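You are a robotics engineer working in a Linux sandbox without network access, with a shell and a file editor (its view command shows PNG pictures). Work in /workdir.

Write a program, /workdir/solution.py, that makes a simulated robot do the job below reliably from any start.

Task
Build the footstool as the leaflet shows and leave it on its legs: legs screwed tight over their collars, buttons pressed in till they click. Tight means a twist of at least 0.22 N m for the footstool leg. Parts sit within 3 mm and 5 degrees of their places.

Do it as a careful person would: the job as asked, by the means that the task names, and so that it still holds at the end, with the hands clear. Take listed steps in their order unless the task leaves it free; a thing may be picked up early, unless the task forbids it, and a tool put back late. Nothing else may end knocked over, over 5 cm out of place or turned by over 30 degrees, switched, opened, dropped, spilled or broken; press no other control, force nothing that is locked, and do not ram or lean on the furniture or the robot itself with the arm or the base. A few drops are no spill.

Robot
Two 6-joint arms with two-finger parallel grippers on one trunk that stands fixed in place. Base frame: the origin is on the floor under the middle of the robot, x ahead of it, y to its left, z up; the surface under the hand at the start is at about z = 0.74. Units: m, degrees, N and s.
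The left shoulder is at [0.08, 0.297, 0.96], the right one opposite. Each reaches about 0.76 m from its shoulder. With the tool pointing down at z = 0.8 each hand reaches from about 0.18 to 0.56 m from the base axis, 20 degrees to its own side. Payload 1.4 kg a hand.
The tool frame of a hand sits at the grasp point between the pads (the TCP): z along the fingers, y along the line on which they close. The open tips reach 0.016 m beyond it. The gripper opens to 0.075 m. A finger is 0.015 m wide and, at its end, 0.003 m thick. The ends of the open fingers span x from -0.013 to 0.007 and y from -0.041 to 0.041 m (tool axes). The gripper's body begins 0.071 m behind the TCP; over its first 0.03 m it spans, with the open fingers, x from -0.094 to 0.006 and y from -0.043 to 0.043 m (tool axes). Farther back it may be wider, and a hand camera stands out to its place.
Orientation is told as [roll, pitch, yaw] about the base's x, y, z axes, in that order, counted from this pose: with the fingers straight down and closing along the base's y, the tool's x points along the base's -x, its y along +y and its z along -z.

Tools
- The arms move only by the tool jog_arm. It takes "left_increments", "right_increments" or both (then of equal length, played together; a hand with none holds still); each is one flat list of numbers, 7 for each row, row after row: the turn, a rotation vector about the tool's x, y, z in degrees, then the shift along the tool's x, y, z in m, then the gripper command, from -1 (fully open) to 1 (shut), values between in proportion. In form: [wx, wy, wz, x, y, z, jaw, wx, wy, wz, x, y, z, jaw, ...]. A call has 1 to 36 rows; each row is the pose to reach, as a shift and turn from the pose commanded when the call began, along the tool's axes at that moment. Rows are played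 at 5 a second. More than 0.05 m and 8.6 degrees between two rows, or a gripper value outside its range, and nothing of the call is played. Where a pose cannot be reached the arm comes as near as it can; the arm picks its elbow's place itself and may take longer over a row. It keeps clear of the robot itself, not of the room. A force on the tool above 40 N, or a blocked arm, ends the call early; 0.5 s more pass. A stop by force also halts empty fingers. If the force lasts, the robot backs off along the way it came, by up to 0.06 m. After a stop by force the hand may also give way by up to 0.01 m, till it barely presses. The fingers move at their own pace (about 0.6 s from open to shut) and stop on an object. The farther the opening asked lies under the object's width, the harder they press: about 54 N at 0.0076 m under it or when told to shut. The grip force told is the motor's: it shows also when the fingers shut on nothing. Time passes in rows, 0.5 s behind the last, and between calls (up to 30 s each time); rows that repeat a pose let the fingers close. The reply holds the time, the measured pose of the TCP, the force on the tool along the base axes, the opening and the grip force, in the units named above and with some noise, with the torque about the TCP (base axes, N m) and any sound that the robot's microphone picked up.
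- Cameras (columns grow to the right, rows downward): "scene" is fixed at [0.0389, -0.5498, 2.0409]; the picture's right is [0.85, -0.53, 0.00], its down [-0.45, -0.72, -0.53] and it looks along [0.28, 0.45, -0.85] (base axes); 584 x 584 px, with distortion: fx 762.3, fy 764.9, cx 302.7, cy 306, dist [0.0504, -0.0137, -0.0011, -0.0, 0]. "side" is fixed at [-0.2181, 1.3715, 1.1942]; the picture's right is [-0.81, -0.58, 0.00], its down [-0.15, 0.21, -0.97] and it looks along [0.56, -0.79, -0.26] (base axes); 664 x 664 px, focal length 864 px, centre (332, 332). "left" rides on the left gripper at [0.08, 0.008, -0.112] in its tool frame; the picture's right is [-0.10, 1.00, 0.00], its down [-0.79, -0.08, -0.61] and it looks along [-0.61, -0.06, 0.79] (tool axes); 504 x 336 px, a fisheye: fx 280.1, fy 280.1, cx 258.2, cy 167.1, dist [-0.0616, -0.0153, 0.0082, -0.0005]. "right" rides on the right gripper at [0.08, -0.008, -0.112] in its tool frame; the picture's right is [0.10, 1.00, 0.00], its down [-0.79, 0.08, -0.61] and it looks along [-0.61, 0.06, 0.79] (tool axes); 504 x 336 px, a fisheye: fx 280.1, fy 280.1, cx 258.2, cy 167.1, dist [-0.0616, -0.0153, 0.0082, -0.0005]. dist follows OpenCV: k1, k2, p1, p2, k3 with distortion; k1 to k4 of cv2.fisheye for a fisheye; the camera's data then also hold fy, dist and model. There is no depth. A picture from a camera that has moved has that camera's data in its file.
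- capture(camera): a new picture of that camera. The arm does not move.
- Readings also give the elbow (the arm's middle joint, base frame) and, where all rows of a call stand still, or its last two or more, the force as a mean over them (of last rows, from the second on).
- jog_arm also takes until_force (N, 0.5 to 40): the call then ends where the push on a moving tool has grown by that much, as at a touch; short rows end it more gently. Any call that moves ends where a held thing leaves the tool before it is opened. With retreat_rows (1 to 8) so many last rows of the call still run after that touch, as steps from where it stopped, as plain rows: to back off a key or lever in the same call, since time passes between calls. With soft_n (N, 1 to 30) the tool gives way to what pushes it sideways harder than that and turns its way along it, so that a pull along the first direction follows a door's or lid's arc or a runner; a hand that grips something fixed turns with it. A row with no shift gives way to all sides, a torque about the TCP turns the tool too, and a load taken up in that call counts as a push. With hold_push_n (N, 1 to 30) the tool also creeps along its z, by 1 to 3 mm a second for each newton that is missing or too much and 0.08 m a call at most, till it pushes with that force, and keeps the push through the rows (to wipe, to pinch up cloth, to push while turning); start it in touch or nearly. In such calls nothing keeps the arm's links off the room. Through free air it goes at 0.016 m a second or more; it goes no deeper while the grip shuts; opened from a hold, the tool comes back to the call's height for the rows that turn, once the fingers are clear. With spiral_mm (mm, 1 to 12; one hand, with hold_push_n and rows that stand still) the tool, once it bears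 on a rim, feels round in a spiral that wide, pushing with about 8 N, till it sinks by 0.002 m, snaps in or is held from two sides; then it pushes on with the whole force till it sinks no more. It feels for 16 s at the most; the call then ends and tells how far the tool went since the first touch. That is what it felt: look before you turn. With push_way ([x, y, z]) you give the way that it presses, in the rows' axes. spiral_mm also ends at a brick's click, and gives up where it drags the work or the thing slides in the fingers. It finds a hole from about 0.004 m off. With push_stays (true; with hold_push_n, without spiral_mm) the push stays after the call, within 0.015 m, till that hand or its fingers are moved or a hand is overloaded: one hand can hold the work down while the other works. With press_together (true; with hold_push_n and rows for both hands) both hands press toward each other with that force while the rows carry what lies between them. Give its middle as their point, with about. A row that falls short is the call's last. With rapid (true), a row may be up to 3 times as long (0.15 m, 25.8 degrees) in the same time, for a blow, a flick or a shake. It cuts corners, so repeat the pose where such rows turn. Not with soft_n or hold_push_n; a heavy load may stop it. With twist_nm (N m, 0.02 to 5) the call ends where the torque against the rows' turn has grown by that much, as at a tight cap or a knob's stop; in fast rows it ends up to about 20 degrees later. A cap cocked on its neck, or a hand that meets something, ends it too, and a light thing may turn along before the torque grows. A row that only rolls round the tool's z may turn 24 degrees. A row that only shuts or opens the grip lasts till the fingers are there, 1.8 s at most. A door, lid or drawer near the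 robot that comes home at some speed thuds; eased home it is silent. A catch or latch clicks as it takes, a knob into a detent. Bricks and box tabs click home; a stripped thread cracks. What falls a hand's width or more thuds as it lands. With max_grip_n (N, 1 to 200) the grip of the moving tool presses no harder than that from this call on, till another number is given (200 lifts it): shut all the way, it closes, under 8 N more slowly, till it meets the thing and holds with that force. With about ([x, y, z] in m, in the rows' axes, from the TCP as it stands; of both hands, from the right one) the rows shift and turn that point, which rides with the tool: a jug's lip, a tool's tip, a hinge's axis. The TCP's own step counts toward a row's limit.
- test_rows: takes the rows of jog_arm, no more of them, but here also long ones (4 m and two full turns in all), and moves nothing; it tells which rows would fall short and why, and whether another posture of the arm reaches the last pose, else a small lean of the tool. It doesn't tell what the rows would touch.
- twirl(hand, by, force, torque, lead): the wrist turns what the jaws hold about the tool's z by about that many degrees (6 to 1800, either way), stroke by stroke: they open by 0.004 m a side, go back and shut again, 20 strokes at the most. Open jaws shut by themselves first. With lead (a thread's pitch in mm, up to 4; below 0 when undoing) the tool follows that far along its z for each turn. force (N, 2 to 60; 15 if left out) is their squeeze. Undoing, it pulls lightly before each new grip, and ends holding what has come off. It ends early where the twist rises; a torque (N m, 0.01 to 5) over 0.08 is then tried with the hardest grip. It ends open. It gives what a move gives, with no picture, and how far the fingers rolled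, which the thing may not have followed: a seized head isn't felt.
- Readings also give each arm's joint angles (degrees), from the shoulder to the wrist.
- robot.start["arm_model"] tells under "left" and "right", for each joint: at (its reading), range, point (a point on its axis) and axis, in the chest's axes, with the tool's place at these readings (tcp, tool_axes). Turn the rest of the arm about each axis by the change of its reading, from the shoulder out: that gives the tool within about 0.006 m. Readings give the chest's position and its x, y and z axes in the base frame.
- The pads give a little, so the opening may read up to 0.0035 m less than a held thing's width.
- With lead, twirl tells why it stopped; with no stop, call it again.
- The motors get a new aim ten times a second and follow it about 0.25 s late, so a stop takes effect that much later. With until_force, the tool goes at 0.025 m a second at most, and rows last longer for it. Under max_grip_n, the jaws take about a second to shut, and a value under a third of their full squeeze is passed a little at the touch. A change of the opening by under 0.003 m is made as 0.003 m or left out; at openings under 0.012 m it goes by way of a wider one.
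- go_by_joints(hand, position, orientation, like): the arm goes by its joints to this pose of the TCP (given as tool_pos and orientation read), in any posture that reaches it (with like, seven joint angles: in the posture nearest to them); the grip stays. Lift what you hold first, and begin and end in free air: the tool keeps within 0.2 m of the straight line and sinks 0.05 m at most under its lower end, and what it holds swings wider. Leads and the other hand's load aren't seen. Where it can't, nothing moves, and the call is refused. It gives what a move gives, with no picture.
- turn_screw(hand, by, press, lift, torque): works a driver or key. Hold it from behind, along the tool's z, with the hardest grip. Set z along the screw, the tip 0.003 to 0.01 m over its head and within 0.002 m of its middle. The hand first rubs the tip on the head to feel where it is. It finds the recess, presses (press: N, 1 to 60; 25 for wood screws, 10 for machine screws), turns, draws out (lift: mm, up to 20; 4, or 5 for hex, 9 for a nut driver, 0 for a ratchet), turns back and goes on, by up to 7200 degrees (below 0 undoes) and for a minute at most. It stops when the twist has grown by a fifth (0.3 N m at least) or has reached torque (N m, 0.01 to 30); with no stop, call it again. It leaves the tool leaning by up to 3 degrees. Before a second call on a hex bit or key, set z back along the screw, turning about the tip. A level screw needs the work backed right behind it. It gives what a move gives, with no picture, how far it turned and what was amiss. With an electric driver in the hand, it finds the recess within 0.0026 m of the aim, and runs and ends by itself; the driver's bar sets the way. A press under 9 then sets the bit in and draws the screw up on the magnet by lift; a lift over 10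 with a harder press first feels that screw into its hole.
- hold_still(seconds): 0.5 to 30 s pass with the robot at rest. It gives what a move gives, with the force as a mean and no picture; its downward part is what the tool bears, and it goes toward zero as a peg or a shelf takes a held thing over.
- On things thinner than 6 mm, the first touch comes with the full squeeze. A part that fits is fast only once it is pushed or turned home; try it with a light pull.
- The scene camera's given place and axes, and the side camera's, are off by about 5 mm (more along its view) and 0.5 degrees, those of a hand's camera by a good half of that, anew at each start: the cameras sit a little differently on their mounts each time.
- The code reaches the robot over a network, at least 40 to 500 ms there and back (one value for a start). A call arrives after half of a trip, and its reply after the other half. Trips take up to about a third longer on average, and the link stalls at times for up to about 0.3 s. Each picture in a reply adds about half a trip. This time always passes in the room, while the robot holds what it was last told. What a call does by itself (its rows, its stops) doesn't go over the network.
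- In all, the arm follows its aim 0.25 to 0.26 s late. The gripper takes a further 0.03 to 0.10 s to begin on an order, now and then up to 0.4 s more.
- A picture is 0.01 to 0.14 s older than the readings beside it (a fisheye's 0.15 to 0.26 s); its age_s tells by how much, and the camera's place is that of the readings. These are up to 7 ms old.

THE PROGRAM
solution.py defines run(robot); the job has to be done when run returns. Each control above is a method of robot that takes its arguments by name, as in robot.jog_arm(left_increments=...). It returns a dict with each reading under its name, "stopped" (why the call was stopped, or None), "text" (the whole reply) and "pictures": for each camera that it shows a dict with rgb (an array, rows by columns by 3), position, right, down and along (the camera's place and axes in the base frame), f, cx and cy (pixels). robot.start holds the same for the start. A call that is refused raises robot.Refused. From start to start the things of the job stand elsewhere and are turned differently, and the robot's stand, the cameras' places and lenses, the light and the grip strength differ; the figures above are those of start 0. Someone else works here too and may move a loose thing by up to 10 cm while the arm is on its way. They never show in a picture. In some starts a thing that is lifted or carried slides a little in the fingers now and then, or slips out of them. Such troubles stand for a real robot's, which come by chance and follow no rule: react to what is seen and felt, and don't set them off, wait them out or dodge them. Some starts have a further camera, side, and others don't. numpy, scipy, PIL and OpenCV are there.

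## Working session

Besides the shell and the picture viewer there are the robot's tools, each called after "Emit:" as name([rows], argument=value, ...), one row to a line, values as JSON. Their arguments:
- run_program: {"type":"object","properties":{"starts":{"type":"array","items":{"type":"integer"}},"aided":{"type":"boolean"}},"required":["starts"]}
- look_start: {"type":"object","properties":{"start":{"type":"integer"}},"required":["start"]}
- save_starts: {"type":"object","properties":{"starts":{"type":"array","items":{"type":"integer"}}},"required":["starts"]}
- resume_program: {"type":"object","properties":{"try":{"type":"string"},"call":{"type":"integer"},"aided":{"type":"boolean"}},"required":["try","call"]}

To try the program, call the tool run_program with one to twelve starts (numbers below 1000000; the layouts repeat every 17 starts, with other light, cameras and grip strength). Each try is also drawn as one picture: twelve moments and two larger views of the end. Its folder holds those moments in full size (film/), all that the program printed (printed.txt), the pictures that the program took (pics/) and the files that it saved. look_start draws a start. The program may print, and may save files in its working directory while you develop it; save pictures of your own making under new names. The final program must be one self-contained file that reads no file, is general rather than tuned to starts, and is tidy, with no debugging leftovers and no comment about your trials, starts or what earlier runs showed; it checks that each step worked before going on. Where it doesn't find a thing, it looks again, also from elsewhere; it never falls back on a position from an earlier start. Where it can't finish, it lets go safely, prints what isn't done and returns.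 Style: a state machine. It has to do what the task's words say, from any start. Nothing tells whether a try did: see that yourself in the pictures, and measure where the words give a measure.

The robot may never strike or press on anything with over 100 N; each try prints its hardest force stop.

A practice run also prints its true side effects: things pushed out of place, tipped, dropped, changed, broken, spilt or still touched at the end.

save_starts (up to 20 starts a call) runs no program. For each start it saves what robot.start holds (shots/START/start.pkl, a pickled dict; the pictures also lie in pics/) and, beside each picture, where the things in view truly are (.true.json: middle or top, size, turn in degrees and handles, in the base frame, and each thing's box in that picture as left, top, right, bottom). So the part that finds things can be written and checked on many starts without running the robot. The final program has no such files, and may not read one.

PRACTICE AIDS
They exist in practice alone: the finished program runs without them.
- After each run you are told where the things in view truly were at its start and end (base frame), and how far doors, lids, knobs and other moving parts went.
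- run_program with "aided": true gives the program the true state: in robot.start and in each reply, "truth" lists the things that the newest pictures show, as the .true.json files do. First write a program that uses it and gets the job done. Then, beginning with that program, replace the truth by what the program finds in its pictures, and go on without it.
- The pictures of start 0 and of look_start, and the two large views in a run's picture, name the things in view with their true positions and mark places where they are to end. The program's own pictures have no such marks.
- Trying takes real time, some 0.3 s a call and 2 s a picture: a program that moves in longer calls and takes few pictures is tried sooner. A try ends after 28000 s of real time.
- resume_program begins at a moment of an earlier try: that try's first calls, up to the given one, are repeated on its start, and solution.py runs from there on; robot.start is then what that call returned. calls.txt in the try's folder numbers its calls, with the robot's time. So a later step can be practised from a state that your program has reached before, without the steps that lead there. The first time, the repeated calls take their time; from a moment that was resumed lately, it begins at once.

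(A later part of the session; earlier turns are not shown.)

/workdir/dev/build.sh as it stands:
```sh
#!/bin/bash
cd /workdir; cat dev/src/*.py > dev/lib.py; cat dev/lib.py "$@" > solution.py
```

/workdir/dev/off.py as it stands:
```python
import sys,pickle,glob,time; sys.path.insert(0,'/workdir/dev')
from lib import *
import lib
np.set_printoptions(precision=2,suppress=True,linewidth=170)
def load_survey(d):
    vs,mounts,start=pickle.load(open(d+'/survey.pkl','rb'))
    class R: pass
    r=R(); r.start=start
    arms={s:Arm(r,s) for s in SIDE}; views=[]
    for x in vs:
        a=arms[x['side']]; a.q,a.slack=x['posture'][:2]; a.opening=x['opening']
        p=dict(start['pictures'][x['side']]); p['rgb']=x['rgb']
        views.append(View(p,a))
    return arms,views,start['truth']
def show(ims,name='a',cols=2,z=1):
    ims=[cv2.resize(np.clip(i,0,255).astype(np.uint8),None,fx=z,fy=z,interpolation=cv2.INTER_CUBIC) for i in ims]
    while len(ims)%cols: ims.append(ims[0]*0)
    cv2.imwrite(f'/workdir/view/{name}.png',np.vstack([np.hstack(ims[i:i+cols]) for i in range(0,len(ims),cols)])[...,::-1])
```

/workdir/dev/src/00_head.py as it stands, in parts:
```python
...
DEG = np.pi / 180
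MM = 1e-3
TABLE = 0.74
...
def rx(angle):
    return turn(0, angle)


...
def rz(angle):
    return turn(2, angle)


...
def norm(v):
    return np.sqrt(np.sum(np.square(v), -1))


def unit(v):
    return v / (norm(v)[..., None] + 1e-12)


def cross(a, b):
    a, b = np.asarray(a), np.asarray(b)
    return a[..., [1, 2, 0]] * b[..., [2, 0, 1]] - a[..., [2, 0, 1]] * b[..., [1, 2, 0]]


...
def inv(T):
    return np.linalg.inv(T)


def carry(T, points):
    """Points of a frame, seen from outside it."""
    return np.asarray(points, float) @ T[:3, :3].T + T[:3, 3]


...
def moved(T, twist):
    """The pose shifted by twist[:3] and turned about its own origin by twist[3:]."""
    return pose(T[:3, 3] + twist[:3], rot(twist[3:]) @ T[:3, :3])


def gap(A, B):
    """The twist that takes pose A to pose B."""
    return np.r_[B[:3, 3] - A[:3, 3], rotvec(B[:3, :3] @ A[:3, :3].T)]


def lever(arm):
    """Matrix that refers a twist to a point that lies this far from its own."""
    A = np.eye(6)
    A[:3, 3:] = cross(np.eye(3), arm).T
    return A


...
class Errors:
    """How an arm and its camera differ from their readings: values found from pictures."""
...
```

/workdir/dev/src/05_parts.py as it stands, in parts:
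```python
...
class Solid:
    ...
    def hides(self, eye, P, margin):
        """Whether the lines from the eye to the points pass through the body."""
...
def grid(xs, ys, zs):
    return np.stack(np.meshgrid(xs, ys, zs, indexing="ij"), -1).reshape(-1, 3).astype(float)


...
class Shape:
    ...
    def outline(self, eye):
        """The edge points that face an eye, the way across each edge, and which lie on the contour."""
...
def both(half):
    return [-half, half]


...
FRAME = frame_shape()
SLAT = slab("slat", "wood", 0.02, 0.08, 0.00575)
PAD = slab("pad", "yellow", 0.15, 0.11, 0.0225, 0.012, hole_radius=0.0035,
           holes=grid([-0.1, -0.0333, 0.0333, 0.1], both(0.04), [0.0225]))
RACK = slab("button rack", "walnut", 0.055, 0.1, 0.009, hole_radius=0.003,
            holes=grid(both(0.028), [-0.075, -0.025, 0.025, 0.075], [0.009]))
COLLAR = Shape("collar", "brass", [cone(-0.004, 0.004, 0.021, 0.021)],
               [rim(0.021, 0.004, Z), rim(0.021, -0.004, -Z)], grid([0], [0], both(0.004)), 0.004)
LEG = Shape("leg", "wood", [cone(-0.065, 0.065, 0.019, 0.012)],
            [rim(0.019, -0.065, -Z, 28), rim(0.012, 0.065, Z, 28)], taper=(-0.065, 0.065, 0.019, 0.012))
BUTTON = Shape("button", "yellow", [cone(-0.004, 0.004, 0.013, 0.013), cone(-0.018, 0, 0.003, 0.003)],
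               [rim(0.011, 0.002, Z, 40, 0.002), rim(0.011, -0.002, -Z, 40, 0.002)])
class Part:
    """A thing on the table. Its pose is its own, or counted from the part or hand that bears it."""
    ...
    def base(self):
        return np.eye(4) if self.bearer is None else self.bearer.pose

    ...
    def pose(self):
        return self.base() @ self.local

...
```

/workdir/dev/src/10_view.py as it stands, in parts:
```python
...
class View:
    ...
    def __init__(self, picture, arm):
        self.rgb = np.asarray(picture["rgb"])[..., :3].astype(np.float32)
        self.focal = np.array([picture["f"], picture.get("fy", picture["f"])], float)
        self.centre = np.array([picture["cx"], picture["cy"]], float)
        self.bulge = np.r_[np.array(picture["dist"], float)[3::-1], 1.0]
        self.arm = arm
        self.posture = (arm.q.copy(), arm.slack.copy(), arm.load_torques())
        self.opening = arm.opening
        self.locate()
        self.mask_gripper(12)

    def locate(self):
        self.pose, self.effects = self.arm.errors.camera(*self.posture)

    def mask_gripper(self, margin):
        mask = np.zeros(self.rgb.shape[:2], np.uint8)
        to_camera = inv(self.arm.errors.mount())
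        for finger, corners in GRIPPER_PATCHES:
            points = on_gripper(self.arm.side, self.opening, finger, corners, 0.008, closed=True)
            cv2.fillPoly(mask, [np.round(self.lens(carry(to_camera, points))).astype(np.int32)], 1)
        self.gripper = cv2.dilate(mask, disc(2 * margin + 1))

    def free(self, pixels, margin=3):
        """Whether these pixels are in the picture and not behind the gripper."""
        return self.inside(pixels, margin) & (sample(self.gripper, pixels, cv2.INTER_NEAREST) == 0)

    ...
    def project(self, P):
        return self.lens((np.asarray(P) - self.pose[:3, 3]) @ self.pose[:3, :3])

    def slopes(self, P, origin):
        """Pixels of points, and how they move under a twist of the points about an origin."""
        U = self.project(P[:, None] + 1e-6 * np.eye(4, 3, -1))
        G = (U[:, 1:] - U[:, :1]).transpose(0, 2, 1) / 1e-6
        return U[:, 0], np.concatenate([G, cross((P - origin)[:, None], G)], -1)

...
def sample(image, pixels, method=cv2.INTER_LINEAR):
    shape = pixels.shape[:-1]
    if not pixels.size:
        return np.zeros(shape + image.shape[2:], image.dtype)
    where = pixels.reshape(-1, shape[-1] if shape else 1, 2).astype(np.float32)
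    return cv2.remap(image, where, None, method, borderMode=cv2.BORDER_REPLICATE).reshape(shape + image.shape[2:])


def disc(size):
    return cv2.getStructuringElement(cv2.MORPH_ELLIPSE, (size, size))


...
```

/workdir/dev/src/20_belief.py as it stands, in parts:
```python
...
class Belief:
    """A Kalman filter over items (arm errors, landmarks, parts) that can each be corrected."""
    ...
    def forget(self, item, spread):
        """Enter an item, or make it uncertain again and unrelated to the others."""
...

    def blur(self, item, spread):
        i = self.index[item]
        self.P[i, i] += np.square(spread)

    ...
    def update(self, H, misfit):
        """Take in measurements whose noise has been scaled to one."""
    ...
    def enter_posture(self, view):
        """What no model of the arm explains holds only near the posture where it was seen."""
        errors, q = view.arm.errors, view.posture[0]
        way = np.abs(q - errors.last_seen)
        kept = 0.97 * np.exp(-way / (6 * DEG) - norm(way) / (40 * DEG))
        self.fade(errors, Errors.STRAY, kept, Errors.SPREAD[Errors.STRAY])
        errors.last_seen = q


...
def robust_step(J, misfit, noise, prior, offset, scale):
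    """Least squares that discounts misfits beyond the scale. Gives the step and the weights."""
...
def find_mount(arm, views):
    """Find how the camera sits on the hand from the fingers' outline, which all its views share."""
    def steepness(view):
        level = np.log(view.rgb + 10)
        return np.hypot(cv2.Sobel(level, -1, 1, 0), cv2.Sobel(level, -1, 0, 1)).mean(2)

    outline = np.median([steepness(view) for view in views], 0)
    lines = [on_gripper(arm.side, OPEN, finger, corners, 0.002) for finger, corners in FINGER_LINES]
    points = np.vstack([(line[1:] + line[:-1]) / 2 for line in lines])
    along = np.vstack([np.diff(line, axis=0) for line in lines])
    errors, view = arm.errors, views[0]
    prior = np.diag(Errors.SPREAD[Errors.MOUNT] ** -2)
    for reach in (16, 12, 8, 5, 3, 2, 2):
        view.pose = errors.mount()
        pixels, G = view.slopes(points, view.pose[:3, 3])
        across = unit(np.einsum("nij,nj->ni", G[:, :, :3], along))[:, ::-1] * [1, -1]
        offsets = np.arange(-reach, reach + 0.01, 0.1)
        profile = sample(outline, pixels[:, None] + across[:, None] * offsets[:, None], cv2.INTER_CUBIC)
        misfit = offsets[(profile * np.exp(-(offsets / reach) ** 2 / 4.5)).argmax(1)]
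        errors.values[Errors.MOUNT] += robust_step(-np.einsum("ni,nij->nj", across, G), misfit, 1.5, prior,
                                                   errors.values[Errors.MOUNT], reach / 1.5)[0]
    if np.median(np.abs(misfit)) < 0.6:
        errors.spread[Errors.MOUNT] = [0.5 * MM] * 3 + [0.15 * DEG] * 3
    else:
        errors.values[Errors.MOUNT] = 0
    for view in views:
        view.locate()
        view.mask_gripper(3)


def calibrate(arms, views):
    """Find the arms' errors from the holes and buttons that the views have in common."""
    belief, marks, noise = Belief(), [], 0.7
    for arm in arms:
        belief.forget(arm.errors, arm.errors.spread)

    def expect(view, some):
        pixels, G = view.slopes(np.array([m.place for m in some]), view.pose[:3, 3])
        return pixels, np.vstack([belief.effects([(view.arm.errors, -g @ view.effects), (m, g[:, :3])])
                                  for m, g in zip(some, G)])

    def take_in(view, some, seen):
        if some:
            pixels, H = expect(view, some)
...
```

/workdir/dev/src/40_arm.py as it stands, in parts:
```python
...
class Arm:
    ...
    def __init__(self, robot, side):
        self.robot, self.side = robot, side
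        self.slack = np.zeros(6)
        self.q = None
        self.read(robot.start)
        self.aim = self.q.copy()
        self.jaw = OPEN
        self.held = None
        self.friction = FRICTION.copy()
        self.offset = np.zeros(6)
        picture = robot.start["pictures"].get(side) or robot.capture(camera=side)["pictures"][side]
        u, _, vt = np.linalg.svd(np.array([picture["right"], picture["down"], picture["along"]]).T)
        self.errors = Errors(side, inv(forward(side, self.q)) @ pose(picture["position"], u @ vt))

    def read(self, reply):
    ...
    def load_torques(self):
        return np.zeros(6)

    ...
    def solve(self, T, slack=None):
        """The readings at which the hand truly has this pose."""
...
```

View /workdir/start0/pics/000_scene.png

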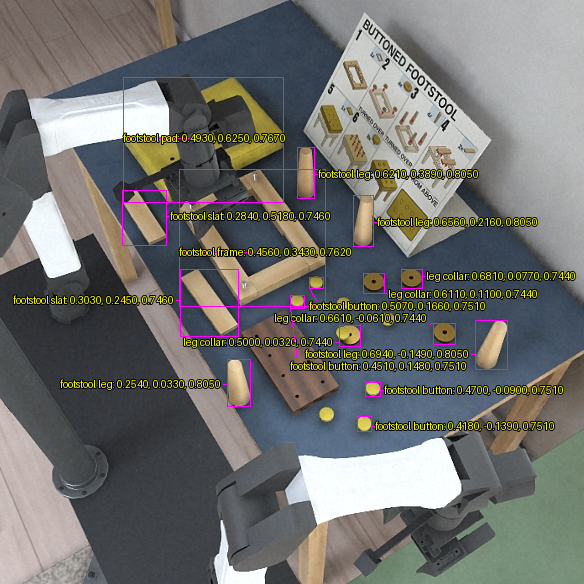

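View /workdir/start0/pics/000_side.png

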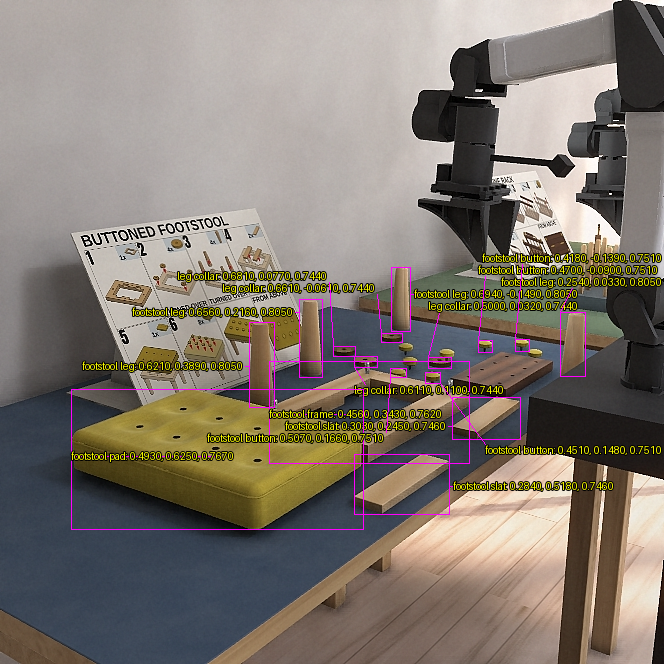

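```bash
cd /workdir/dev && cat > tmp.py <<'E'
from off import *
arms,views,truth=load_survey('../runs/005_start0')
show([v.rgb for v in views[:8]],'a',3)
show([v.rgb for v in views[8:]],'b',3)
for t in truth: print(t)
E
python tmp.py
```

```text
{'name': 'footstool frame', 'centre': [0.456, 0.343, 0.762], 'size': [0.28, 0.2, 0.045], 'yaw': -91.0, 'tilt': 0, 'foot_top_z': [0.74, 0.785]}
{'name': 'leg collar', 'centre': [0.611, 0.11, 0.744], 'size': [0.042, 0.042, 0.008], 'yaw': -1.0, 'tilt': 0, 'foot_top_z': [0.74, 0.748]}
{'name': 'leg collar', 'centre': [0.661, -0.061, 0.744], 'size': [0.042, 0.042, 0.008], 'yaw': 50.0, 'tilt': 0, 'foot_top_z': [0.74, 0.748]}
{'name': 'leg collar', 'centre': [0.5, 0.032, 0.744], 'size': [0.042, 0.042, 0.008], 'yaw': -95.0, 'tilt': 0, 'foot_top_z': [0.74, 0.748]}
{'name': 'leg collar', 'centre': [0.681, 0.077, 0.744], 'size': [0.042, 0.042, 0.008], 'yaw': 32.0, 'tilt': 0, 'foot_top_z': [0.74, 0.748]}
{'name': 'footstool slat', 'centre': [0.284, 0.518, 0.746], 'size': [0.04, 0.16, 0.012], 'yaw': 0.0, 'tilt': 0, 'foot_top_z': [0.74, 0.751]}
{'name': 'footstool slat', 'centre': [0.303, 0.245, 0.746], 'size': [0.04, 0.16, 0.012], 'yaw': -178.0, 'tilt': 0, 'foot_top_z': [0.74, 0.751]}
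{'name': 'footstool pad', 'centre': [0.493, 0.625, 0.767], 'size': [0.3, 0.22, 0.055], 'yaw': 2.0, 'tilt': 0, 'foot_top_z': [0.74, 0.795]}
{'name': 'footstool leg', 'centre': [0.621, 0.389, 0.805], 'size': [0.038, 0.038, 0.13], 'yaw': 129.0, 'tilt': 0, 'foot_top_z': [0.74, 0.87]}
{'name': 'footstool leg', 'centre': [0.694, -0.149, 0.805], 'size': [0.038, 0.038, 0.13], 'yaw': -124.0, 'tilt': 0, 'foot_top_z': [0.74, 0.87]}
{'name': 'footstool leg', 'centre': [0.254, 0.033, 0.805], 'size': [0.038, 0.038, 0.13], 'yaw': 136.0, 'tilt': 0, 'foot_top_z': [0.74, 0.87]}
{'name': 'footstool leg', 'centre': [0.656, 0.216, 0.805], 'size': [0.038, 0.038, 0.13], 'yaw': -62.0, 'tilt': 0, 'foot_top_z': [0.74, 0.87]}
{'name': 'footstool button', 'centre': [0.47, -0.09, 0.751], 'size': [0.026, 0.026, 0.022], 'yaw': 74.0, 'tilt': 0, 'foot_top_z': [0.74, 0.762]}
{'name': 'footstool button', 'centre': [0.418, -0.139, 0.751], 'size': [0.026, 0.026, 0.022], 'yaw': 122.0, 'tilt': 0, 'foot_top_z': [0.74, 0.762]}
{'name': 'footstool button', 'centre': [0.507, 0.166, 0.751], 'size': [0.026, 0.026, 0.022], 'yaw': -121.0, 'tilt': 0, 'foot_top_z': [0.74, 0.762]}
{'name': 'footstool button', 'centre': [0.451, 0.148, 0.751], 'size': [0.026, 0.026, 0.022], 'yaw': 149.0, 'tilt': 0, 'foot_top_z': [0.74, 0.762]}
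```

View /workdir/view/a.png

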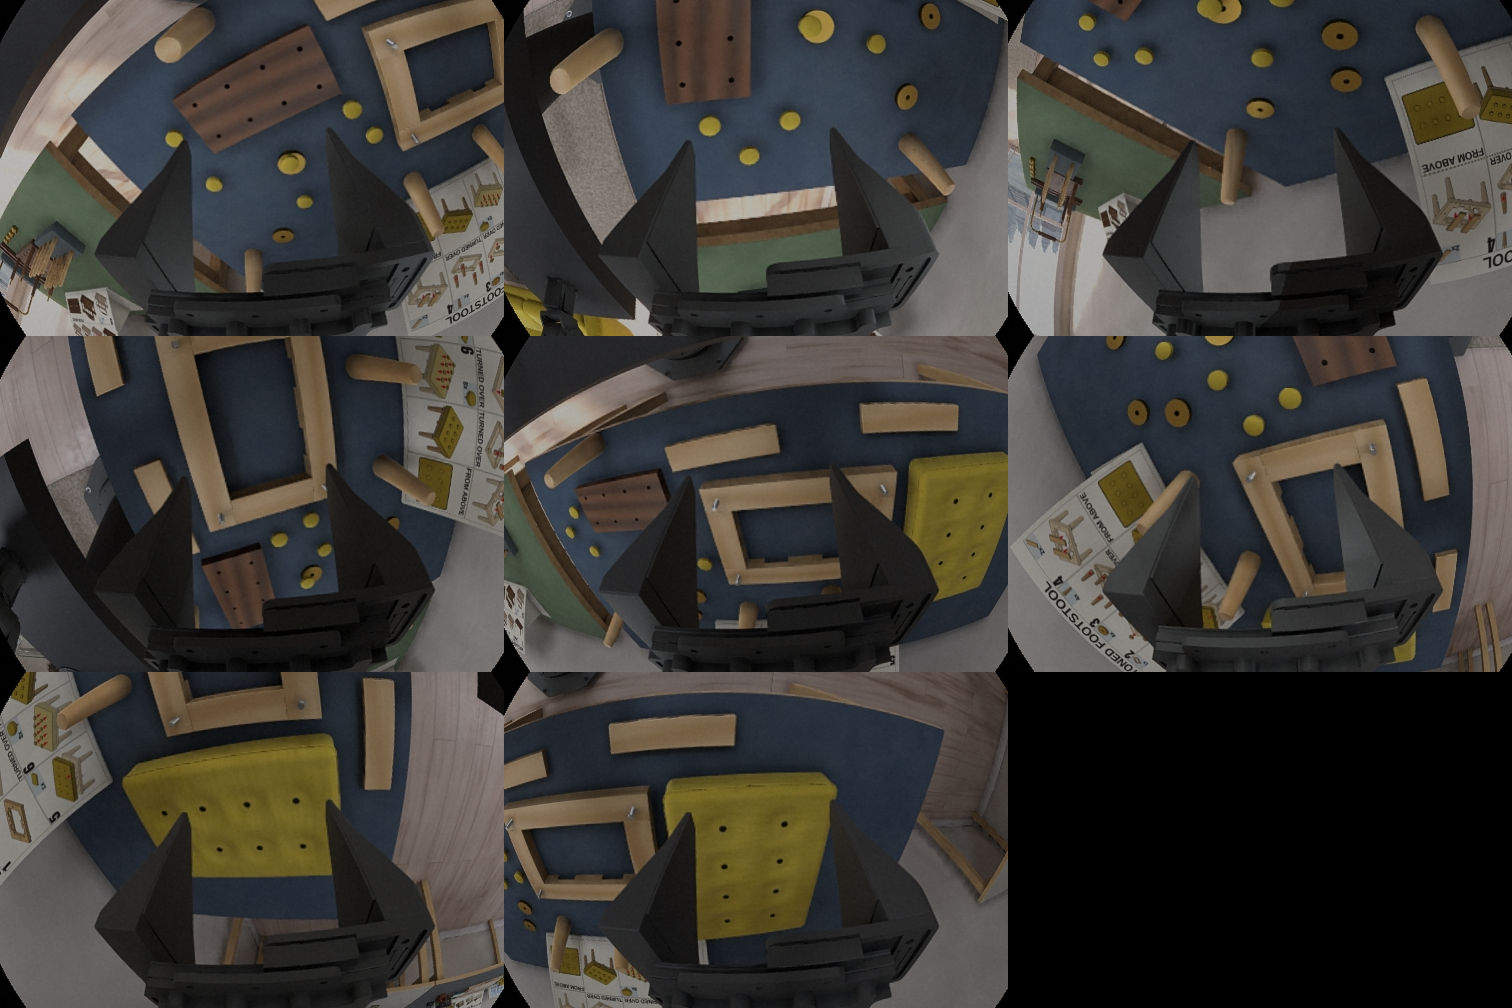

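```bash
cd /workdir/dev && python - <<'E'
import re
p='src/10_view.py'; s=open(p).read()
s=s.replace('''        self.opening = arm.opening
        self.locate()
''','''        self.opening = arm.opening
        self.smooth = cv2.GaussianBlur(self.rgb, (0, 0), 0.7)
        self.colours = colour_maps(self.smooth)
        self.locate()
''')
s=s.replace('''def disc(size):''','''def ramp(value, zero, one):
    return np.clip((value - zero) / (one - zero), 0, 1)


def colour_maps(rgb):
    """How much each pixel looks like each of the parts' materials, from 0 to 1."""
    r, g, b = np.log(rgb + 4).transpose(2, 0, 1)
    green = 2 * g - r - b
    warm = np.maximum(ramp(r - b, 0.06, 0.26) * ramp(r - g, -0.2, -0.08), ramp(rgb[..., 0], 215, 240))
    return {"warm": warm,
            "walnut": warm * ramp(green, 0.04, -0.02),
            "wood": warm * ramp(green, -0.06, 0.02) * ramp(green, 0.42, 0.3),
            "brass": warm * ramp(green, 0.15, 0.28) * ramp(green, 0.75, 0.6),
            "yellow": warm * ramp(green, 0.35, 0.6)}


def disc(size):''')
open(p,'w').write(s)
p='src/20_belief.py'; s=open(p).read()
s=s.replace('''        errors.last_seen = q
''','''        errors.values[Errors.STRAY] *= kept
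        errors.last_seen = q
''')
open(p,'w').write(s)
E
./build.sh; cat > tmp.py <<'E'
from off import *
ims=[]
for k,i in ((0,0),(3,5),(7,1),(10,0),(13,4),(16,8)):
    arms,views,truth=load_survey(f'../runs/005_start{k}')
    v=views[i]; c=v.colours
    ims+= [v.rgb, np.stack([c['wood'],c['yellow'],c['walnut']],-1)*255, np.stack([c['brass'],c['warm']*.4,c['warm']*.4],-1)*255]
show(ims,'a',3,0.8)
E
python tmp.py
```

```text
(no output)
```

View /workdir/view/a.png

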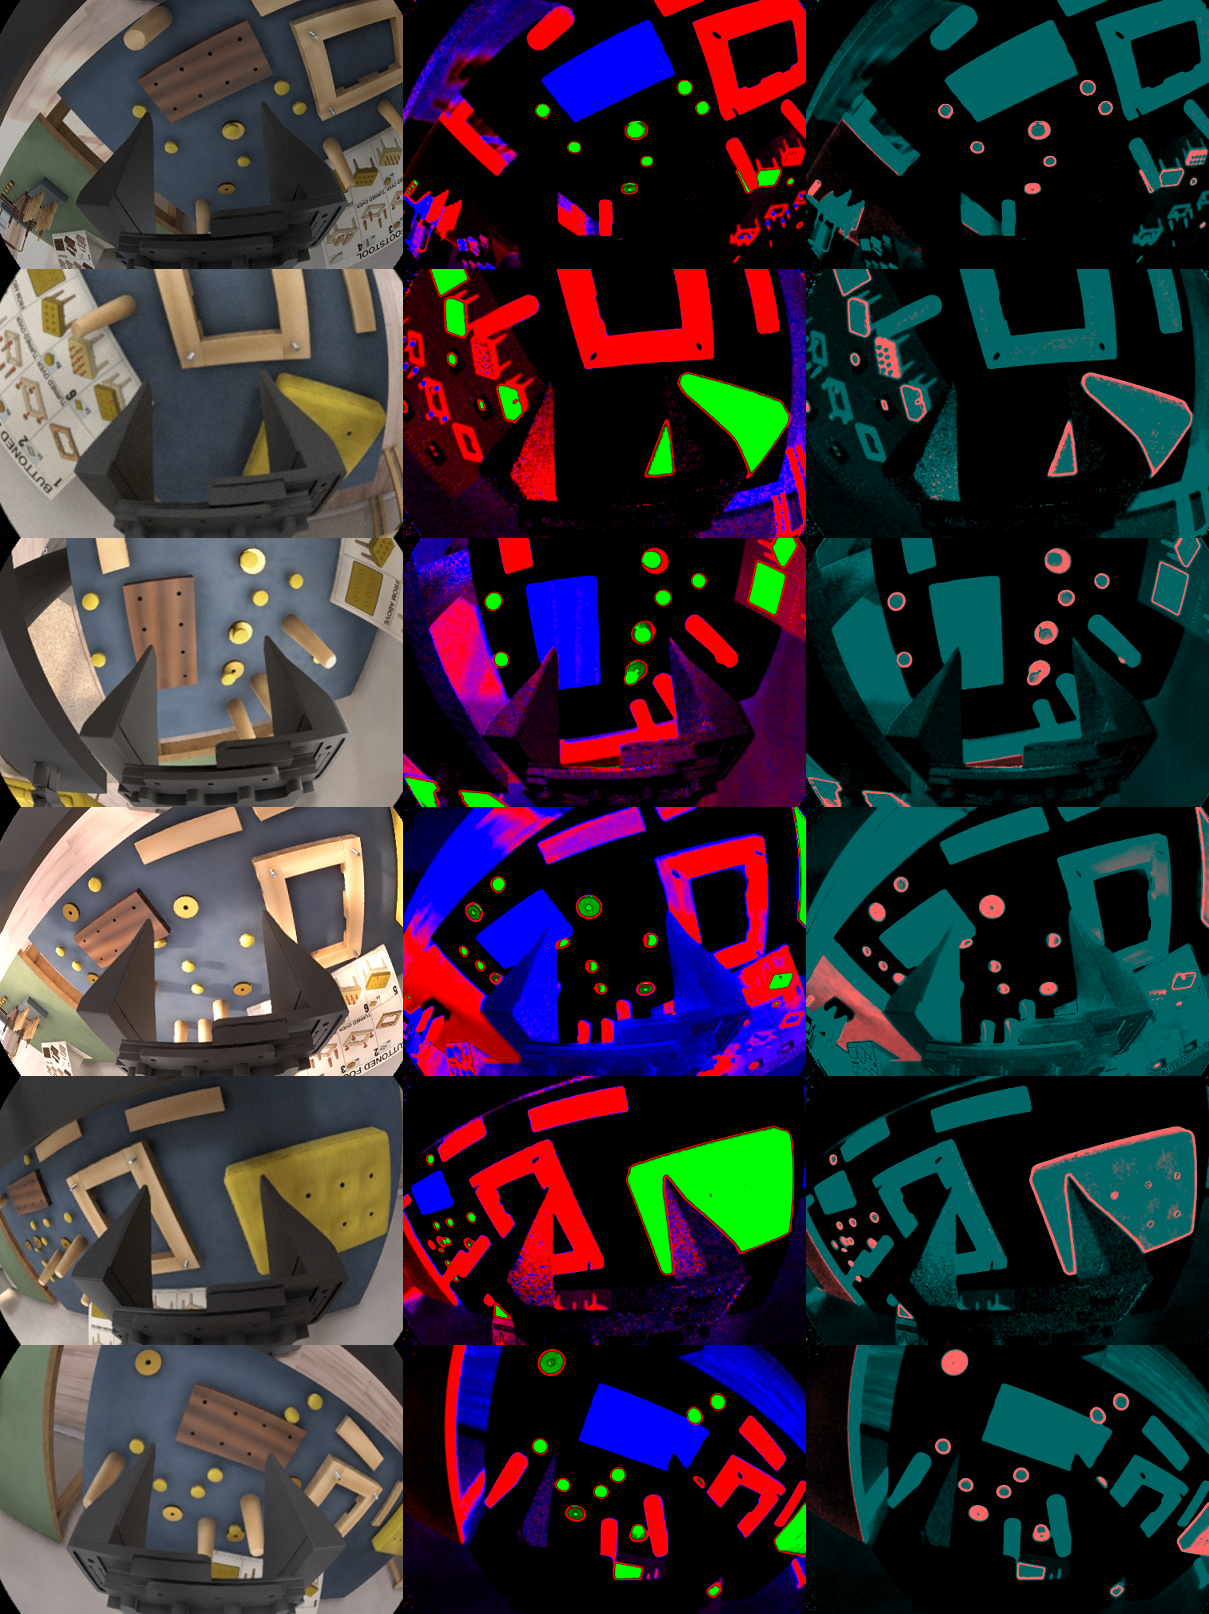

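```bash
cd /workdir/dev && cat > tmp.py <<'E'
from off import *
def ab(px):
    l=np.log(px+4); return np.median(np.stack([l[:,0]-l[:,2],2*l[:,1]-l[:,0]-l[:,2]],1),0)
for k in (0,2,3,6,7,8,10,11,12,13,14,16):
    arms,views,truth=load_survey(f'../runs/005_start{k}')
    for s,a in arms.items(): find_mount(a,[v for v in views if v.arm is a])
    calibrate(arms.values(),views)
    for s,a in arms.items():
        V=[v for v in views if v.arm is a]
        g=np.vstack([v.smooth[cv2.erode(v.gripper,disc(15))>0] for v in V]); g=g[g.mean(1)>np.median(g.mean(1))]
        def at(name,dz=0,off=0):
            o=[]
            for v in V:
                P=np.array([[t['centre'][0]+off,t['centre'][1],t['foot_top_z'][1]+dz] for t in truth if name in t['name']]); u=v.project(P); o.append(sample(v.smooth,u)[v.free(u)])
            return ab(np.vstack(o))
        print(k,s[0],'grip',ab(g),'table',at('leg collar',-.008,.035),'slat',at('slat'),'leg',at('l leg',-.06),'but',at('button'),'col',at('collar',0,.014))
E
python tmp.py 2>&1 | grep -v -i warn
```

```text
0 l grip [-0.  0.] table [-0.28 -0.  ] slat [0.52 0.13] leg [0.56 0.13] but [1.05 0.81] col [1.   0.53]
0 r grip [-0.08  0.03] table [-0.24  0.03] slat [0.32 0.11] leg [0.39 0.14] but [0.89 0.78] col [0.88 0.49]
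2 l grip [0.14 0.05] table [0.73 0.38] slat [0.57 0.16] leg [0.72 0.19] but [1.02 0.73] col [1.15 0.67]
2 r grip [0.05 0.04] table [0.71 0.37] slat [0.51 0.15] leg [0.55 0.16] but [0.79 0.57] col [1.14 0.67]
3 l grip [0.05 0.  ] table [-0.26  0.  ] slat [0.39 0.12] leg [0.56 0.14] but [0.66 0.54] col [0.47 0.24]
3 r grip [ 0.03 -0.01] table [-0.2  -0.01] slat [0.44 0.12] leg [0.51 0.11] but [0.91 0.72] col [0.65 0.43]
6 l grip [ 0.1  -0.01] table [-0.09  0.01] slat [0.49 0.09] leg [0.61 0.14] but [0.57 0.32] col [1.01 0.48]
6 r grip [0.05 0.01] table [-0.15  0.04] slat [0.51 0.11] leg [0.53 0.16] but [0.91 0.72] col [1.08 0.52]
7 l grip [0.09 0.  ] table [-0.2  -0.01] slat [0.5  0.13] leg [0.61 0.14] but [1.01 0.77] col [0.62 0.31]
7 r grip [ 0.09 -0.01] table [-0.19 -0.03] slat [0.49 0.09] leg [0.64 0.12] but [1.01 0.75] col [0.64 0.4 ]
8 l grip [0.04 0.03] table [-0.25  0.03] slat [0.42 0.13] leg [0.54 0.14] but [1.02 0.77] col [0.78 0.44]
8 r grip [ 0.11 -0.01] table [0.71 0.3 ] slat [0.57 0.1 ] leg [0.64 0.12] but [1.14 0.75] col [1.1  0.52]
10 l grip [ 0.17 -0.08] table [-0.13 -0.11] slat [0.54 0.  ] leg [0.71 0.08] but [1.   0.68] col [0.88 0.31]
10 r grip [0.07 0.  ] table [-0.26 -0.04] slat [0.42 0.09] leg [0.1  0.15] but [0.96 0.75] col [0.84 0.48]
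11 l grip [0.07 0.02] table [-0.23  0.03] slat [0.52 0.12] leg [0.6  0.16] but [0.88 0.75] col [0.8  0.42]
11 r grip [0.03 0.06] table [-0.26  0.04] slat [0.45 0.14] leg [0.49 0.15] but [0.85 0.72] col [0.95 0.55]
12 l grip [ 0.09 -0.05] table [-0.19 -0.03] slat [0.39 0.1 ] leg [0.54 0.08] but [0.9  0.65] col [0.48 0.32]
12 r grip [0.14 0.02] table [-0.14  0.01] slat [0.46 0.14] leg [0.63 0.15] but [1.1  0.76] col [0.59 0.34]
13 l grip [ 0.07 -0.02] table [-0.19 -0.01] slat [0.59 0.1 ] leg [0.59 0.1 ] but [1.07 0.76] col [0.71 0.24]
13 r grip [ 0.09 -0.01] table [-0.22 -0.03] slat [0.56 0.09] leg [0.56 0.11] but [1.1  0.79] col [0.98 0.52]
14 l grip [0.1  0.01] table [-0.23 -0.01] slat [0.49 0.11] leg [0.6  0.14] but [1.05 0.78] col [0.86 0.39]
14 r grip [0.03 0.03] table [-0.28  0.01] slat [0.43 0.11] leg [0.53 0.15] but [1.02 0.8 ] col [0.96 0.54]
16 l grip [-0.02 -0.02] table [-0.35 -0.02] slat [0.48 0.11] leg [0.59 0.1 ] but [0.92 0.68] col [0.73 0.41]
16 r grip [-0.   -0.03] table [-0.31 -0.04] slat [0.43 0.06] leg [0.52 0.09] but [0.74 0.49] col [0.69 0.32]
```

```bash
cd /workdir/dev && python - <<'E'
p='src/10_view.py'; s=open(p).read()
s=s.replace('''        self.colours = colour_maps(self.smooth)
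        self.locate()
        self.mask_gripper(12)
''','''        self.locate()
        self.mask_gripper(3 if arm.errors.values[Errors.MOUNT].any() else 12)
        level = np.log(self.smooth + 4)
        grey = level[cv2.erode(self.gripper, disc(25)) > 0]
        grey = grey[grey[:, 1] >= np.median(grey[:, 1])]
        arm.greys.append(np.median(grey - grey[:, 1:2], 0))
        self.colours = colour_maps(level, np.median(arm.greys[-12:], 0))
''')
s=s.replace('''def colour_maps(rgb):''','def colour_maps(level, grey):')
s=s.replace('''    r, g, b = np.log(rgb + 4).transpose(2, 0, 1)
''','''    r, g, b = (level - grey).transpose(2, 0, 1)
''')
s=s.replace('ramp(r - b, 0.06, 0.26) * ramp(r - g, -0.2, -0.08), ramp(rgb[..., 0], 215, 240))','ramp(r - b, 0.03, 0.23) * ramp(r - g, -0.2, -0.1), ramp(level[..., 0], 5.42, 5.52))')
open(p,'w').write(s)
p='src/40_arm.py'; s=open(p).read()
s=s.replace("        self.held = None\n","        self.held = None\n        self.greys = []\n")
open(p,'w').write(s)
E
cat > src/25_trace.py <<'E'


# ---------------------------------------------------------------- fitting a part's outline to a picture

def hidden(eye, P, bodies, margin):
    """Whether points lie behind any of these bodies, each a shape with its pose."""
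    behind = np.zeros(len(P), bool)
    sight = unit(P - eye)
    for shape, T in bodies:
        near = ~behind & (norm(cross(T[:3, 3] - eye, sight)) < shape.radius + margin)
        if near.any():
            back = inv(T)
            own_eye, points = carry(back, eye), carry(back, P[near])
            behind[near] = np.any([solid.hides(own_eye, points, margin) for solid in shape.solids], 0)
    return behind


class Trace:
    """The outline that a shape should show at a pose, and how it must move to match the picture."""

    NOISE = 0.55

    def __init__(self, view, shape, T, others):
        self.view, self.shape, self.start, self.others = view, shape, T, others
        self.twist, self.swell = np.zeros(6), 0.0
        self.match = self.foreign = 0.0
        self.draw()

    def draw(self):
        """Work out the visible outline at the pose reached so far."""
        view, T = self.view, moved(self.start, self.twist)
        eye = view.pose[:3, 3]
        P, out, contour = self.shape.outline(carry(inv(T), eye))
        own = ~hidden(carry(inv(T), eye), P, [(self.shape, np.eye(4))] * (self.shape is FRAME), -0.2 * MM)
        world = carry(T, P)
        shown = own & view.free(view.project(world))
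        shown[shown] = ~hidden(eye, world[shown], self.others, 1.5 * MM)
        self.share = (shown & contour).sum() / max(1, (own & contour).sum())
        self.points, self.out, self.contour = P[shown], out[shown], contour[shown]
        holes = self.shape.holes[~hidden(eye, carry(T, self.shape.holes), self.others, 4 * MM)]
        self.holes = holes[unit(eye - carry(T, holes)) @ T[:3, 2] > 0.3]

    def linear(self):
        """Pixels of the outline, the way across it there, and how far a twist moves it that way."""
        T = moved(self.start, self.twist)
        P, out = carry(T, self.points), self.out @ T[:3, :3].T
        pixels, G = self.view.slopes(P, T[:3, 3])
        along = np.einsum("nij,nj->ni", G[:, :, :3], cross(out, P - self.view.pose[:3, 3]))
        across = unit(along)[:, ::-1] * [1, -1]
        across *= np.sign(np.einsum("ni,nij,nj->n", across, G[:, :, :3], out))[:, None]
        return pixels, across, np.einsum("ni,nij->nj", across, G), G.mean(0)

    def slide(self, spread):
        """Shift the whole outline to where the part's colour fills it best."""
        pixels, across, _, G = self.linear()
        S = G @ spread @ G.T + np.eye(2)
        reach = min(45.0, 3.5 * np.sqrt(np.linalg.eigvalsh(S)[1]))
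        some = np.flatnonzero(self.contour)[::1 + self.contour.sum() // 50]
        shifts = grid(*[np.linspace(-reach, reach, 2 * int(reach / 1.5) + 1)] * 2, [0])[:, :2]
        colours = self.view.colours
        image = (colours["warm"] + colours[self.shape.colour]) / 2
        inner, outer = (sample(image, shifts[:, None] + pixels[some] + k * across[some]) for k in (-2, 2))
        merit = (inner - outer).mean(1) - 0.012 * np.einsum("ni,ij,nj->n", shifts, np.linalg.inv(S), shifts)
        self.twist = spread @ G.T @ np.linalg.solve(S, shifts[merit.argmax()])

    def edges(self, pixels, across, reach):
        """How far across the outline the likeliest edge lies at each point, and how clear it is."""
        offsets = np.arange(-reach - 1.5, reach + 1.51, 0.5)
        spots = pixels[:, None] + across[:, None] * offsets[:, None]
        rgb = sample(self.view.smooth, spots, cv2.INTER_CUBIC)
        change = (rgb[:, 3:] - rgb[:, :-3]) / 1.5
        cooling = np.maximum(0, change @ [-0.6, -0.4, 0.85]) * self.contour[:, None]
        strength = norm(change) / 1.7 + 2 * cooling
        offsets = offsets[1:-4] + 0.75
        before, here, after = strength[:, :-2], strength[:, 1:-1], strength[:, 2:]
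        clear = np.minimum(here / (rgb[:, 2:-3].mean(2) + 25), 0.25) / 0.25
        if reach > 3:
            warm = sample(self.view.colours["warm"], spots)
            clear = clear * (0.5 + 0.5 * (warm[:, :-5] - warm[:, 5:]))
        clear = clear * (here >= before) * (here > after) * self.view.free(spots[:, 2:-3], 1)
        best = np.arange(len(pixels)), (clear * np.exp(-(offsets / reach) ** 2)).argmax(1)
        between = (after - before)[best] / (2 * here - before - after + 1e-6)[best].clip(1e-6) / 4
        return offsets[best[1]] + np.clip(between, -0.25, 0.25), ramp(clear[best], 0.08, 0.4)

    def hole_misfits(self):
        """For the holes that show as dark spots: how a twist moves them, and how far off they are."""
        T, radius = moved(self.start, self.twist), self.shape.hole_radius
        patch = grid(*[np.linspace(-2.2, 2.2, 23) * radius] * 2, [0])
        rows, misfits = [np.zeros((0, 6))], [np.zeros(0)]
        for hole in self.holes:
            spots = self.view.project(carry(T, hole + patch))
            if self.view.free(spots).all():
                red = sample(self.view.smooth, spots)[:, 0] + 4
                dark = np.clip(0.72 - red / np.median(red), 0, 0.3)
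                if dark.sum() > 3 and dark[norm(patch) > 2.1 * radius].sum() < 0.03 * dark.sum():
                    pixels, G = self.view.slopes(carry(T, [hole, hole + dark @ patch / dark.sum()]), T[:3, 3])
                    rows.append(G[0])
                    misfits.append(pixels[1] - pixels[0])
        return np.vstack(rows), np.concatenate(misfits)

    def fit(self, spread):
        """Fit the pose, which is known beforehand to within this covariance. Tells if it matches."""
        if self.contour.sum() < 8:
            return False
        self.slide(spread)
        prior = np.linalg.inv(np.pad(spread + 1e-9 * np.eye(6), (0, 1)) + np.diag([0] * 6 + [0.2 ** 2]))
        for reach in (8, 5, 3, 2, 1.5)[self.shape.radius < 0.03:]:
            if reach > 2:
                self.draw()
            if self.contour.sum() < 8:
                return False
            pixels, across, J, _ = self.linear()
            misfit, clear = self.edges(pixels + across * (self.swell * self.contour)[:, None], across, reach)
            crowding = np.sum(norm(pixels[:, None] - pixels) < 3, 1)
            trust = clear * np.where(self.contour, 1, 0.4 * (reach < 3)) / crowding + 1e-9
            J, noise, count = np.c_[J, self.contour], self.NOISE / np.sqrt(trust), len(pixels)
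            if reach < 3:
                rows, more = self.hole_misfits()
                J, misfit = np.vstack([J, np.pad(rows, ((0, 0), (0, 1)))]), np.r_[misfit, more]
                noise = np.r_[noise * (3 if self.shape is PAD else 1), np.full(len(more), 0.25)]
            step, weights = robust_step(J, misfit, noise * max(1, reach / 2), prior,
                                        np.r_[self.twist, self.swell], reach * 0.7)
            self.twist, self.swell = self.twist + step[:6], self.swell + step[6]
        self.left = (misfit - J @ step)[:count]
        inside = sample(self.view.colours["warm"], pixels - 2.5 * across)[self.contour] > 0.4
        self.match = np.mean(inside & ((np.abs(self.left) < 1) & (clear > 0.1))[self.contour])
        self.foreign = 1 - inside.mean()
        self.summarise(J, weights, misfit - J @ step)
        return self.match > 0.55 and self.foreign < 0.2

    def summarise(self, J, weights, left):
        """Boil the fit down to six measurements of the twist, each with a noise of one."""
        info = J.T @ (J * weights[:, None])
        pull = J.T @ (weights * (left + J @ np.r_[self.twist, self.swell]))
        share = info[:6, 6] / (info[6, 6] + 0.2 ** -2)
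        info, pull = info[:6, :6] - np.outer(share, info[6, :6]), pull[:6] - share * pull[6]
        blur = 0.12 * norm(self.start[:3, 3] - self.view.pose[:3, 3]) / self.view.focal[0] + 0.08 * MM
        floor = np.repeat([blur, blur / self.shape.radius], 3)
        strengths, ways = np.linalg.eigh(info * np.outer(floor, floor))
        strengths = np.maximum(strengths, 1e-9)
        gain = np.sqrt(strengths / (1 + strengths))
        self.rows = gain[:, None] * ways.T / floor
        self.misfit = gain * (ways.T @ (pull * floor)) / strengths
E
cat > src/30_world.py <<'E'


# ---------------------------------------------------------------- what is known of the table

RESTING = np.r_[4 * MM, 4 * MM, 0.25 * MM, 0.12 * DEG, 0.12 * DEG, 3 * DEG]


class World:
    """The parts, where they are believed to be, and how sure that is."""

    def __init__(self, arms):
        self.arms, self.parts, self.belief = arms, [], Belief()
        for arm in arms:
            self.belief.forget(arm.errors, arm.errors.spread)

    def add(self, shape, T, spread=RESTING):
        part = Part(shape, T)
        self.parts.append(part)
        self.belief.forget(part, spread)
        return part

    def bodies(self, *but):
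        return [(part.shape, part.pose) for part in self.parts if part not in but]

    def effects(self, item, point):
        """How the values of the belief move a part or a hand, as a twist about a point."""
        if item is None:
            return []
        if isinstance(item, Arm):
            camera, effects = item.errors.camera(item.q, item.slack, item.load_torques())
            effects[:, Errors.MOUNT] = 0
            return [(item.errors, lever(point - camera[:3, 3]) @ effects)]
        own = lever(point - item.place) @ np.kron(np.eye(2), item.base()[:3, :3])
        return [(item, own)] + self.effects(item.bearer, point)

    def seen_from(self, view, part):
        own = (view.arm.errors, -lever(part.place - view.pose[:3, 3]) @ view.effects)
        return self.belief.effects([own] + self.effects(part, part.place))

    def observe(self, view):
        """Correct the belief by a picture. Gives the trace of each part that it shows."""
        self.belief.enter_posture(view)
        seen = {}
        view.traces = {}  # DEV
        for part in sorted(self.parts, key=lambda part: ORDER.index(part.shape)):
            view.locate()
            if norm(part.place - view.pose[:3, 3]) > 0.55 + part.shape.radius:
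                continue
            trace = Trace(view, part.shape, part.pose, self.bodies(part))
            if trace.share < (0.08 if part.shape.radius > 0.1 else 0.3):
                continue
            H = self.seen_from(view, part)
            spread = H @ self.belief.P @ H.T
            view.traces[part] = trace  # DEV
            trace.ok = False  # DEV
            if trace.fit(2 * spread):
                S = trace.rows @ spread @ trace.rows.T + np.eye(6)
                trace.surprise = trace.misfit @ np.linalg.solve(S, trace.misfit)
                if trace.surprise < 60:
                    self.belief.update(trace.rows @ H, trace.misfit)
                    seen[part] = trace
                    trace.ok = True  # DEV
        view.locate()
        return seen


ORDER = (FRAME, RACK, SLAT, PAD, LEG, BUTTON, COLLAR)
E
python - <<'E'
p='/workdir/dev/src/20_belief.py'; s=open(p).read()
s=s.replace('def calibrate(arms, views):','def calibrate(belief, views):').replace('''    belief, marks, noise = Belief(), [], 0.7
    for arm in arms:
        belief.forget(arm.errors, arm.errors.spread)
''','''    marks, noise = [], 0.7
''')
s=s.replace('''    for view in views:
        view.locate()
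    return [mark''','''    for view in views:
        view.locate()
    belief.drop(marks)
    return [mark''')
s=s.replace('''    def blur(self''','''    def drop(self, items):
        for item in items:
            del self.index[item]
        kept = np.concatenate(list(self.index.values()))
        self.P = self.P[np.ix_(kept, kept)]
        self.index = {item: np.searchsorted(kept, i) for item, i in self.index.items()}

    def blur(self''')
open(p,'w').write(s)
p='/workdir/dev/src/05_parts.py'; s=open(p).read()
s=s.replace(", grid([0], [0], both(0.004)), 0.004)",")")
open(p,'w').write(s)
E
./build.sh
cat >> off.py <<'E'
def truth_pose(t):
    n=t['name'].split()[-1]; x,y,z=t['centre']; R=rz(t['yaw']*DEG); top=t['foot_top_z'][1]
    if n=='frame': return FRAME,pose([x,y,.755],R@rx(np.pi))
    if n=='slat': return SLAT,pose([x,y,TABLE-SLAT.corners[:,2].min()],R)
    if n=='pad': return PAD,pose([x,y,top-PAD.corners[:,2].max()],R)
    if n=='collar': return COLLAR,pose([x,y,.744])
    if n=='leg': return LEG,pose([x,y,.805])
    if n=='button': return BUTTON,pose([x,y,top-BUTTON.corners[:,2].max()])
def prepared(k,run='005'):
    arms,views,truth=load_survey(f'/workdir/runs/{run}_start{k}')
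    for s,a in arms.items(): find_mount(a,[v for v in views if v.arm is a])
    w=World(list(arms.values())); marks=calibrate(w.belief,views)
    return w,views,truth,marks
def overlay(v,z=3,box=None,gain=None):
    g=gain or min(2.2,200/np.percentile(v.rgb,97))
    im=cv2.resize(np.clip(v.rgb*g,0,255).astype(np.uint8),None,fx=z,fy=z,interpolation=cv2.INTER_CUBIC)
    for p,t in v.traces.items():
        if not len(t.points): continue
        for u,c in zip(v.project(carry(p.pose,t.points)),t.contour):
            cv2.circle(im,tuple(np.round(((u+.5)*z-.5)*16).astype(int)),14,((0,255,0) if c else (0,160,255)) if t.ok else (255,0,0),-1,cv2.LINE_AA,4)
        for u in v.project(carry(p.pose,t.holes)): cv2.circle(im,tuple(np.round(((u+.5)*z-.5)*16).astype(int)),20,(255,0,255),-1,cv2.LINE_AA,4)
    if box is not None: im=im[box[1]*z:box[3]*z,box[0]*z:box[2]*z]
    return im
E
cat > tmp.py <<'E'
from off import *
w,views,truth,marks=prepared(13)
for t in truth: w.add(*truth_pose(t))
t0=time.time()
for v in views:
    w.observe(v)
    print(' '.join('%s%s:%.2f/%.2f/%.0f/%.1f'%('' if t.ok else '!',p.shape.name[:3],t.match,t.foreign,getattr(t,'surprise',-1),t.swell) for p,t in v.traces.items()))
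    v.im=overlay(v)
print(time.time()-t0)
for p,t in zip(w.parts,truth): print(p.shape.name,gap(truth_pose(t)[1],p.pose)/np.repeat([MM,DEG],3))
show([views[3].im],'a',1)
E
python tmp.py
```

```text
Traceback (most recent call last):
  File "/workdir/dev/tmp.py", line 6, in <module>
    w.observe(v)
    ~~~~~~~~~^^^
  File "/workdir/dev/lib.py", line 1006, in observe
    if trace.fit(2 * spread):
       ~~~~~~~~~^^^^^^^^^^^^
  File "/workdir/dev/lib.py", line 914, in fit
    for reach in (8, 5, 3, 2, 1.5)[self.shape.radius < 0.03:]:
                 ~~~~~~~~~~~~~~~~~^^^^^^^^^^^^^^^^^^^^^^^^^^^
TypeError: slice indices must be integers or None or have an __index__ method
```

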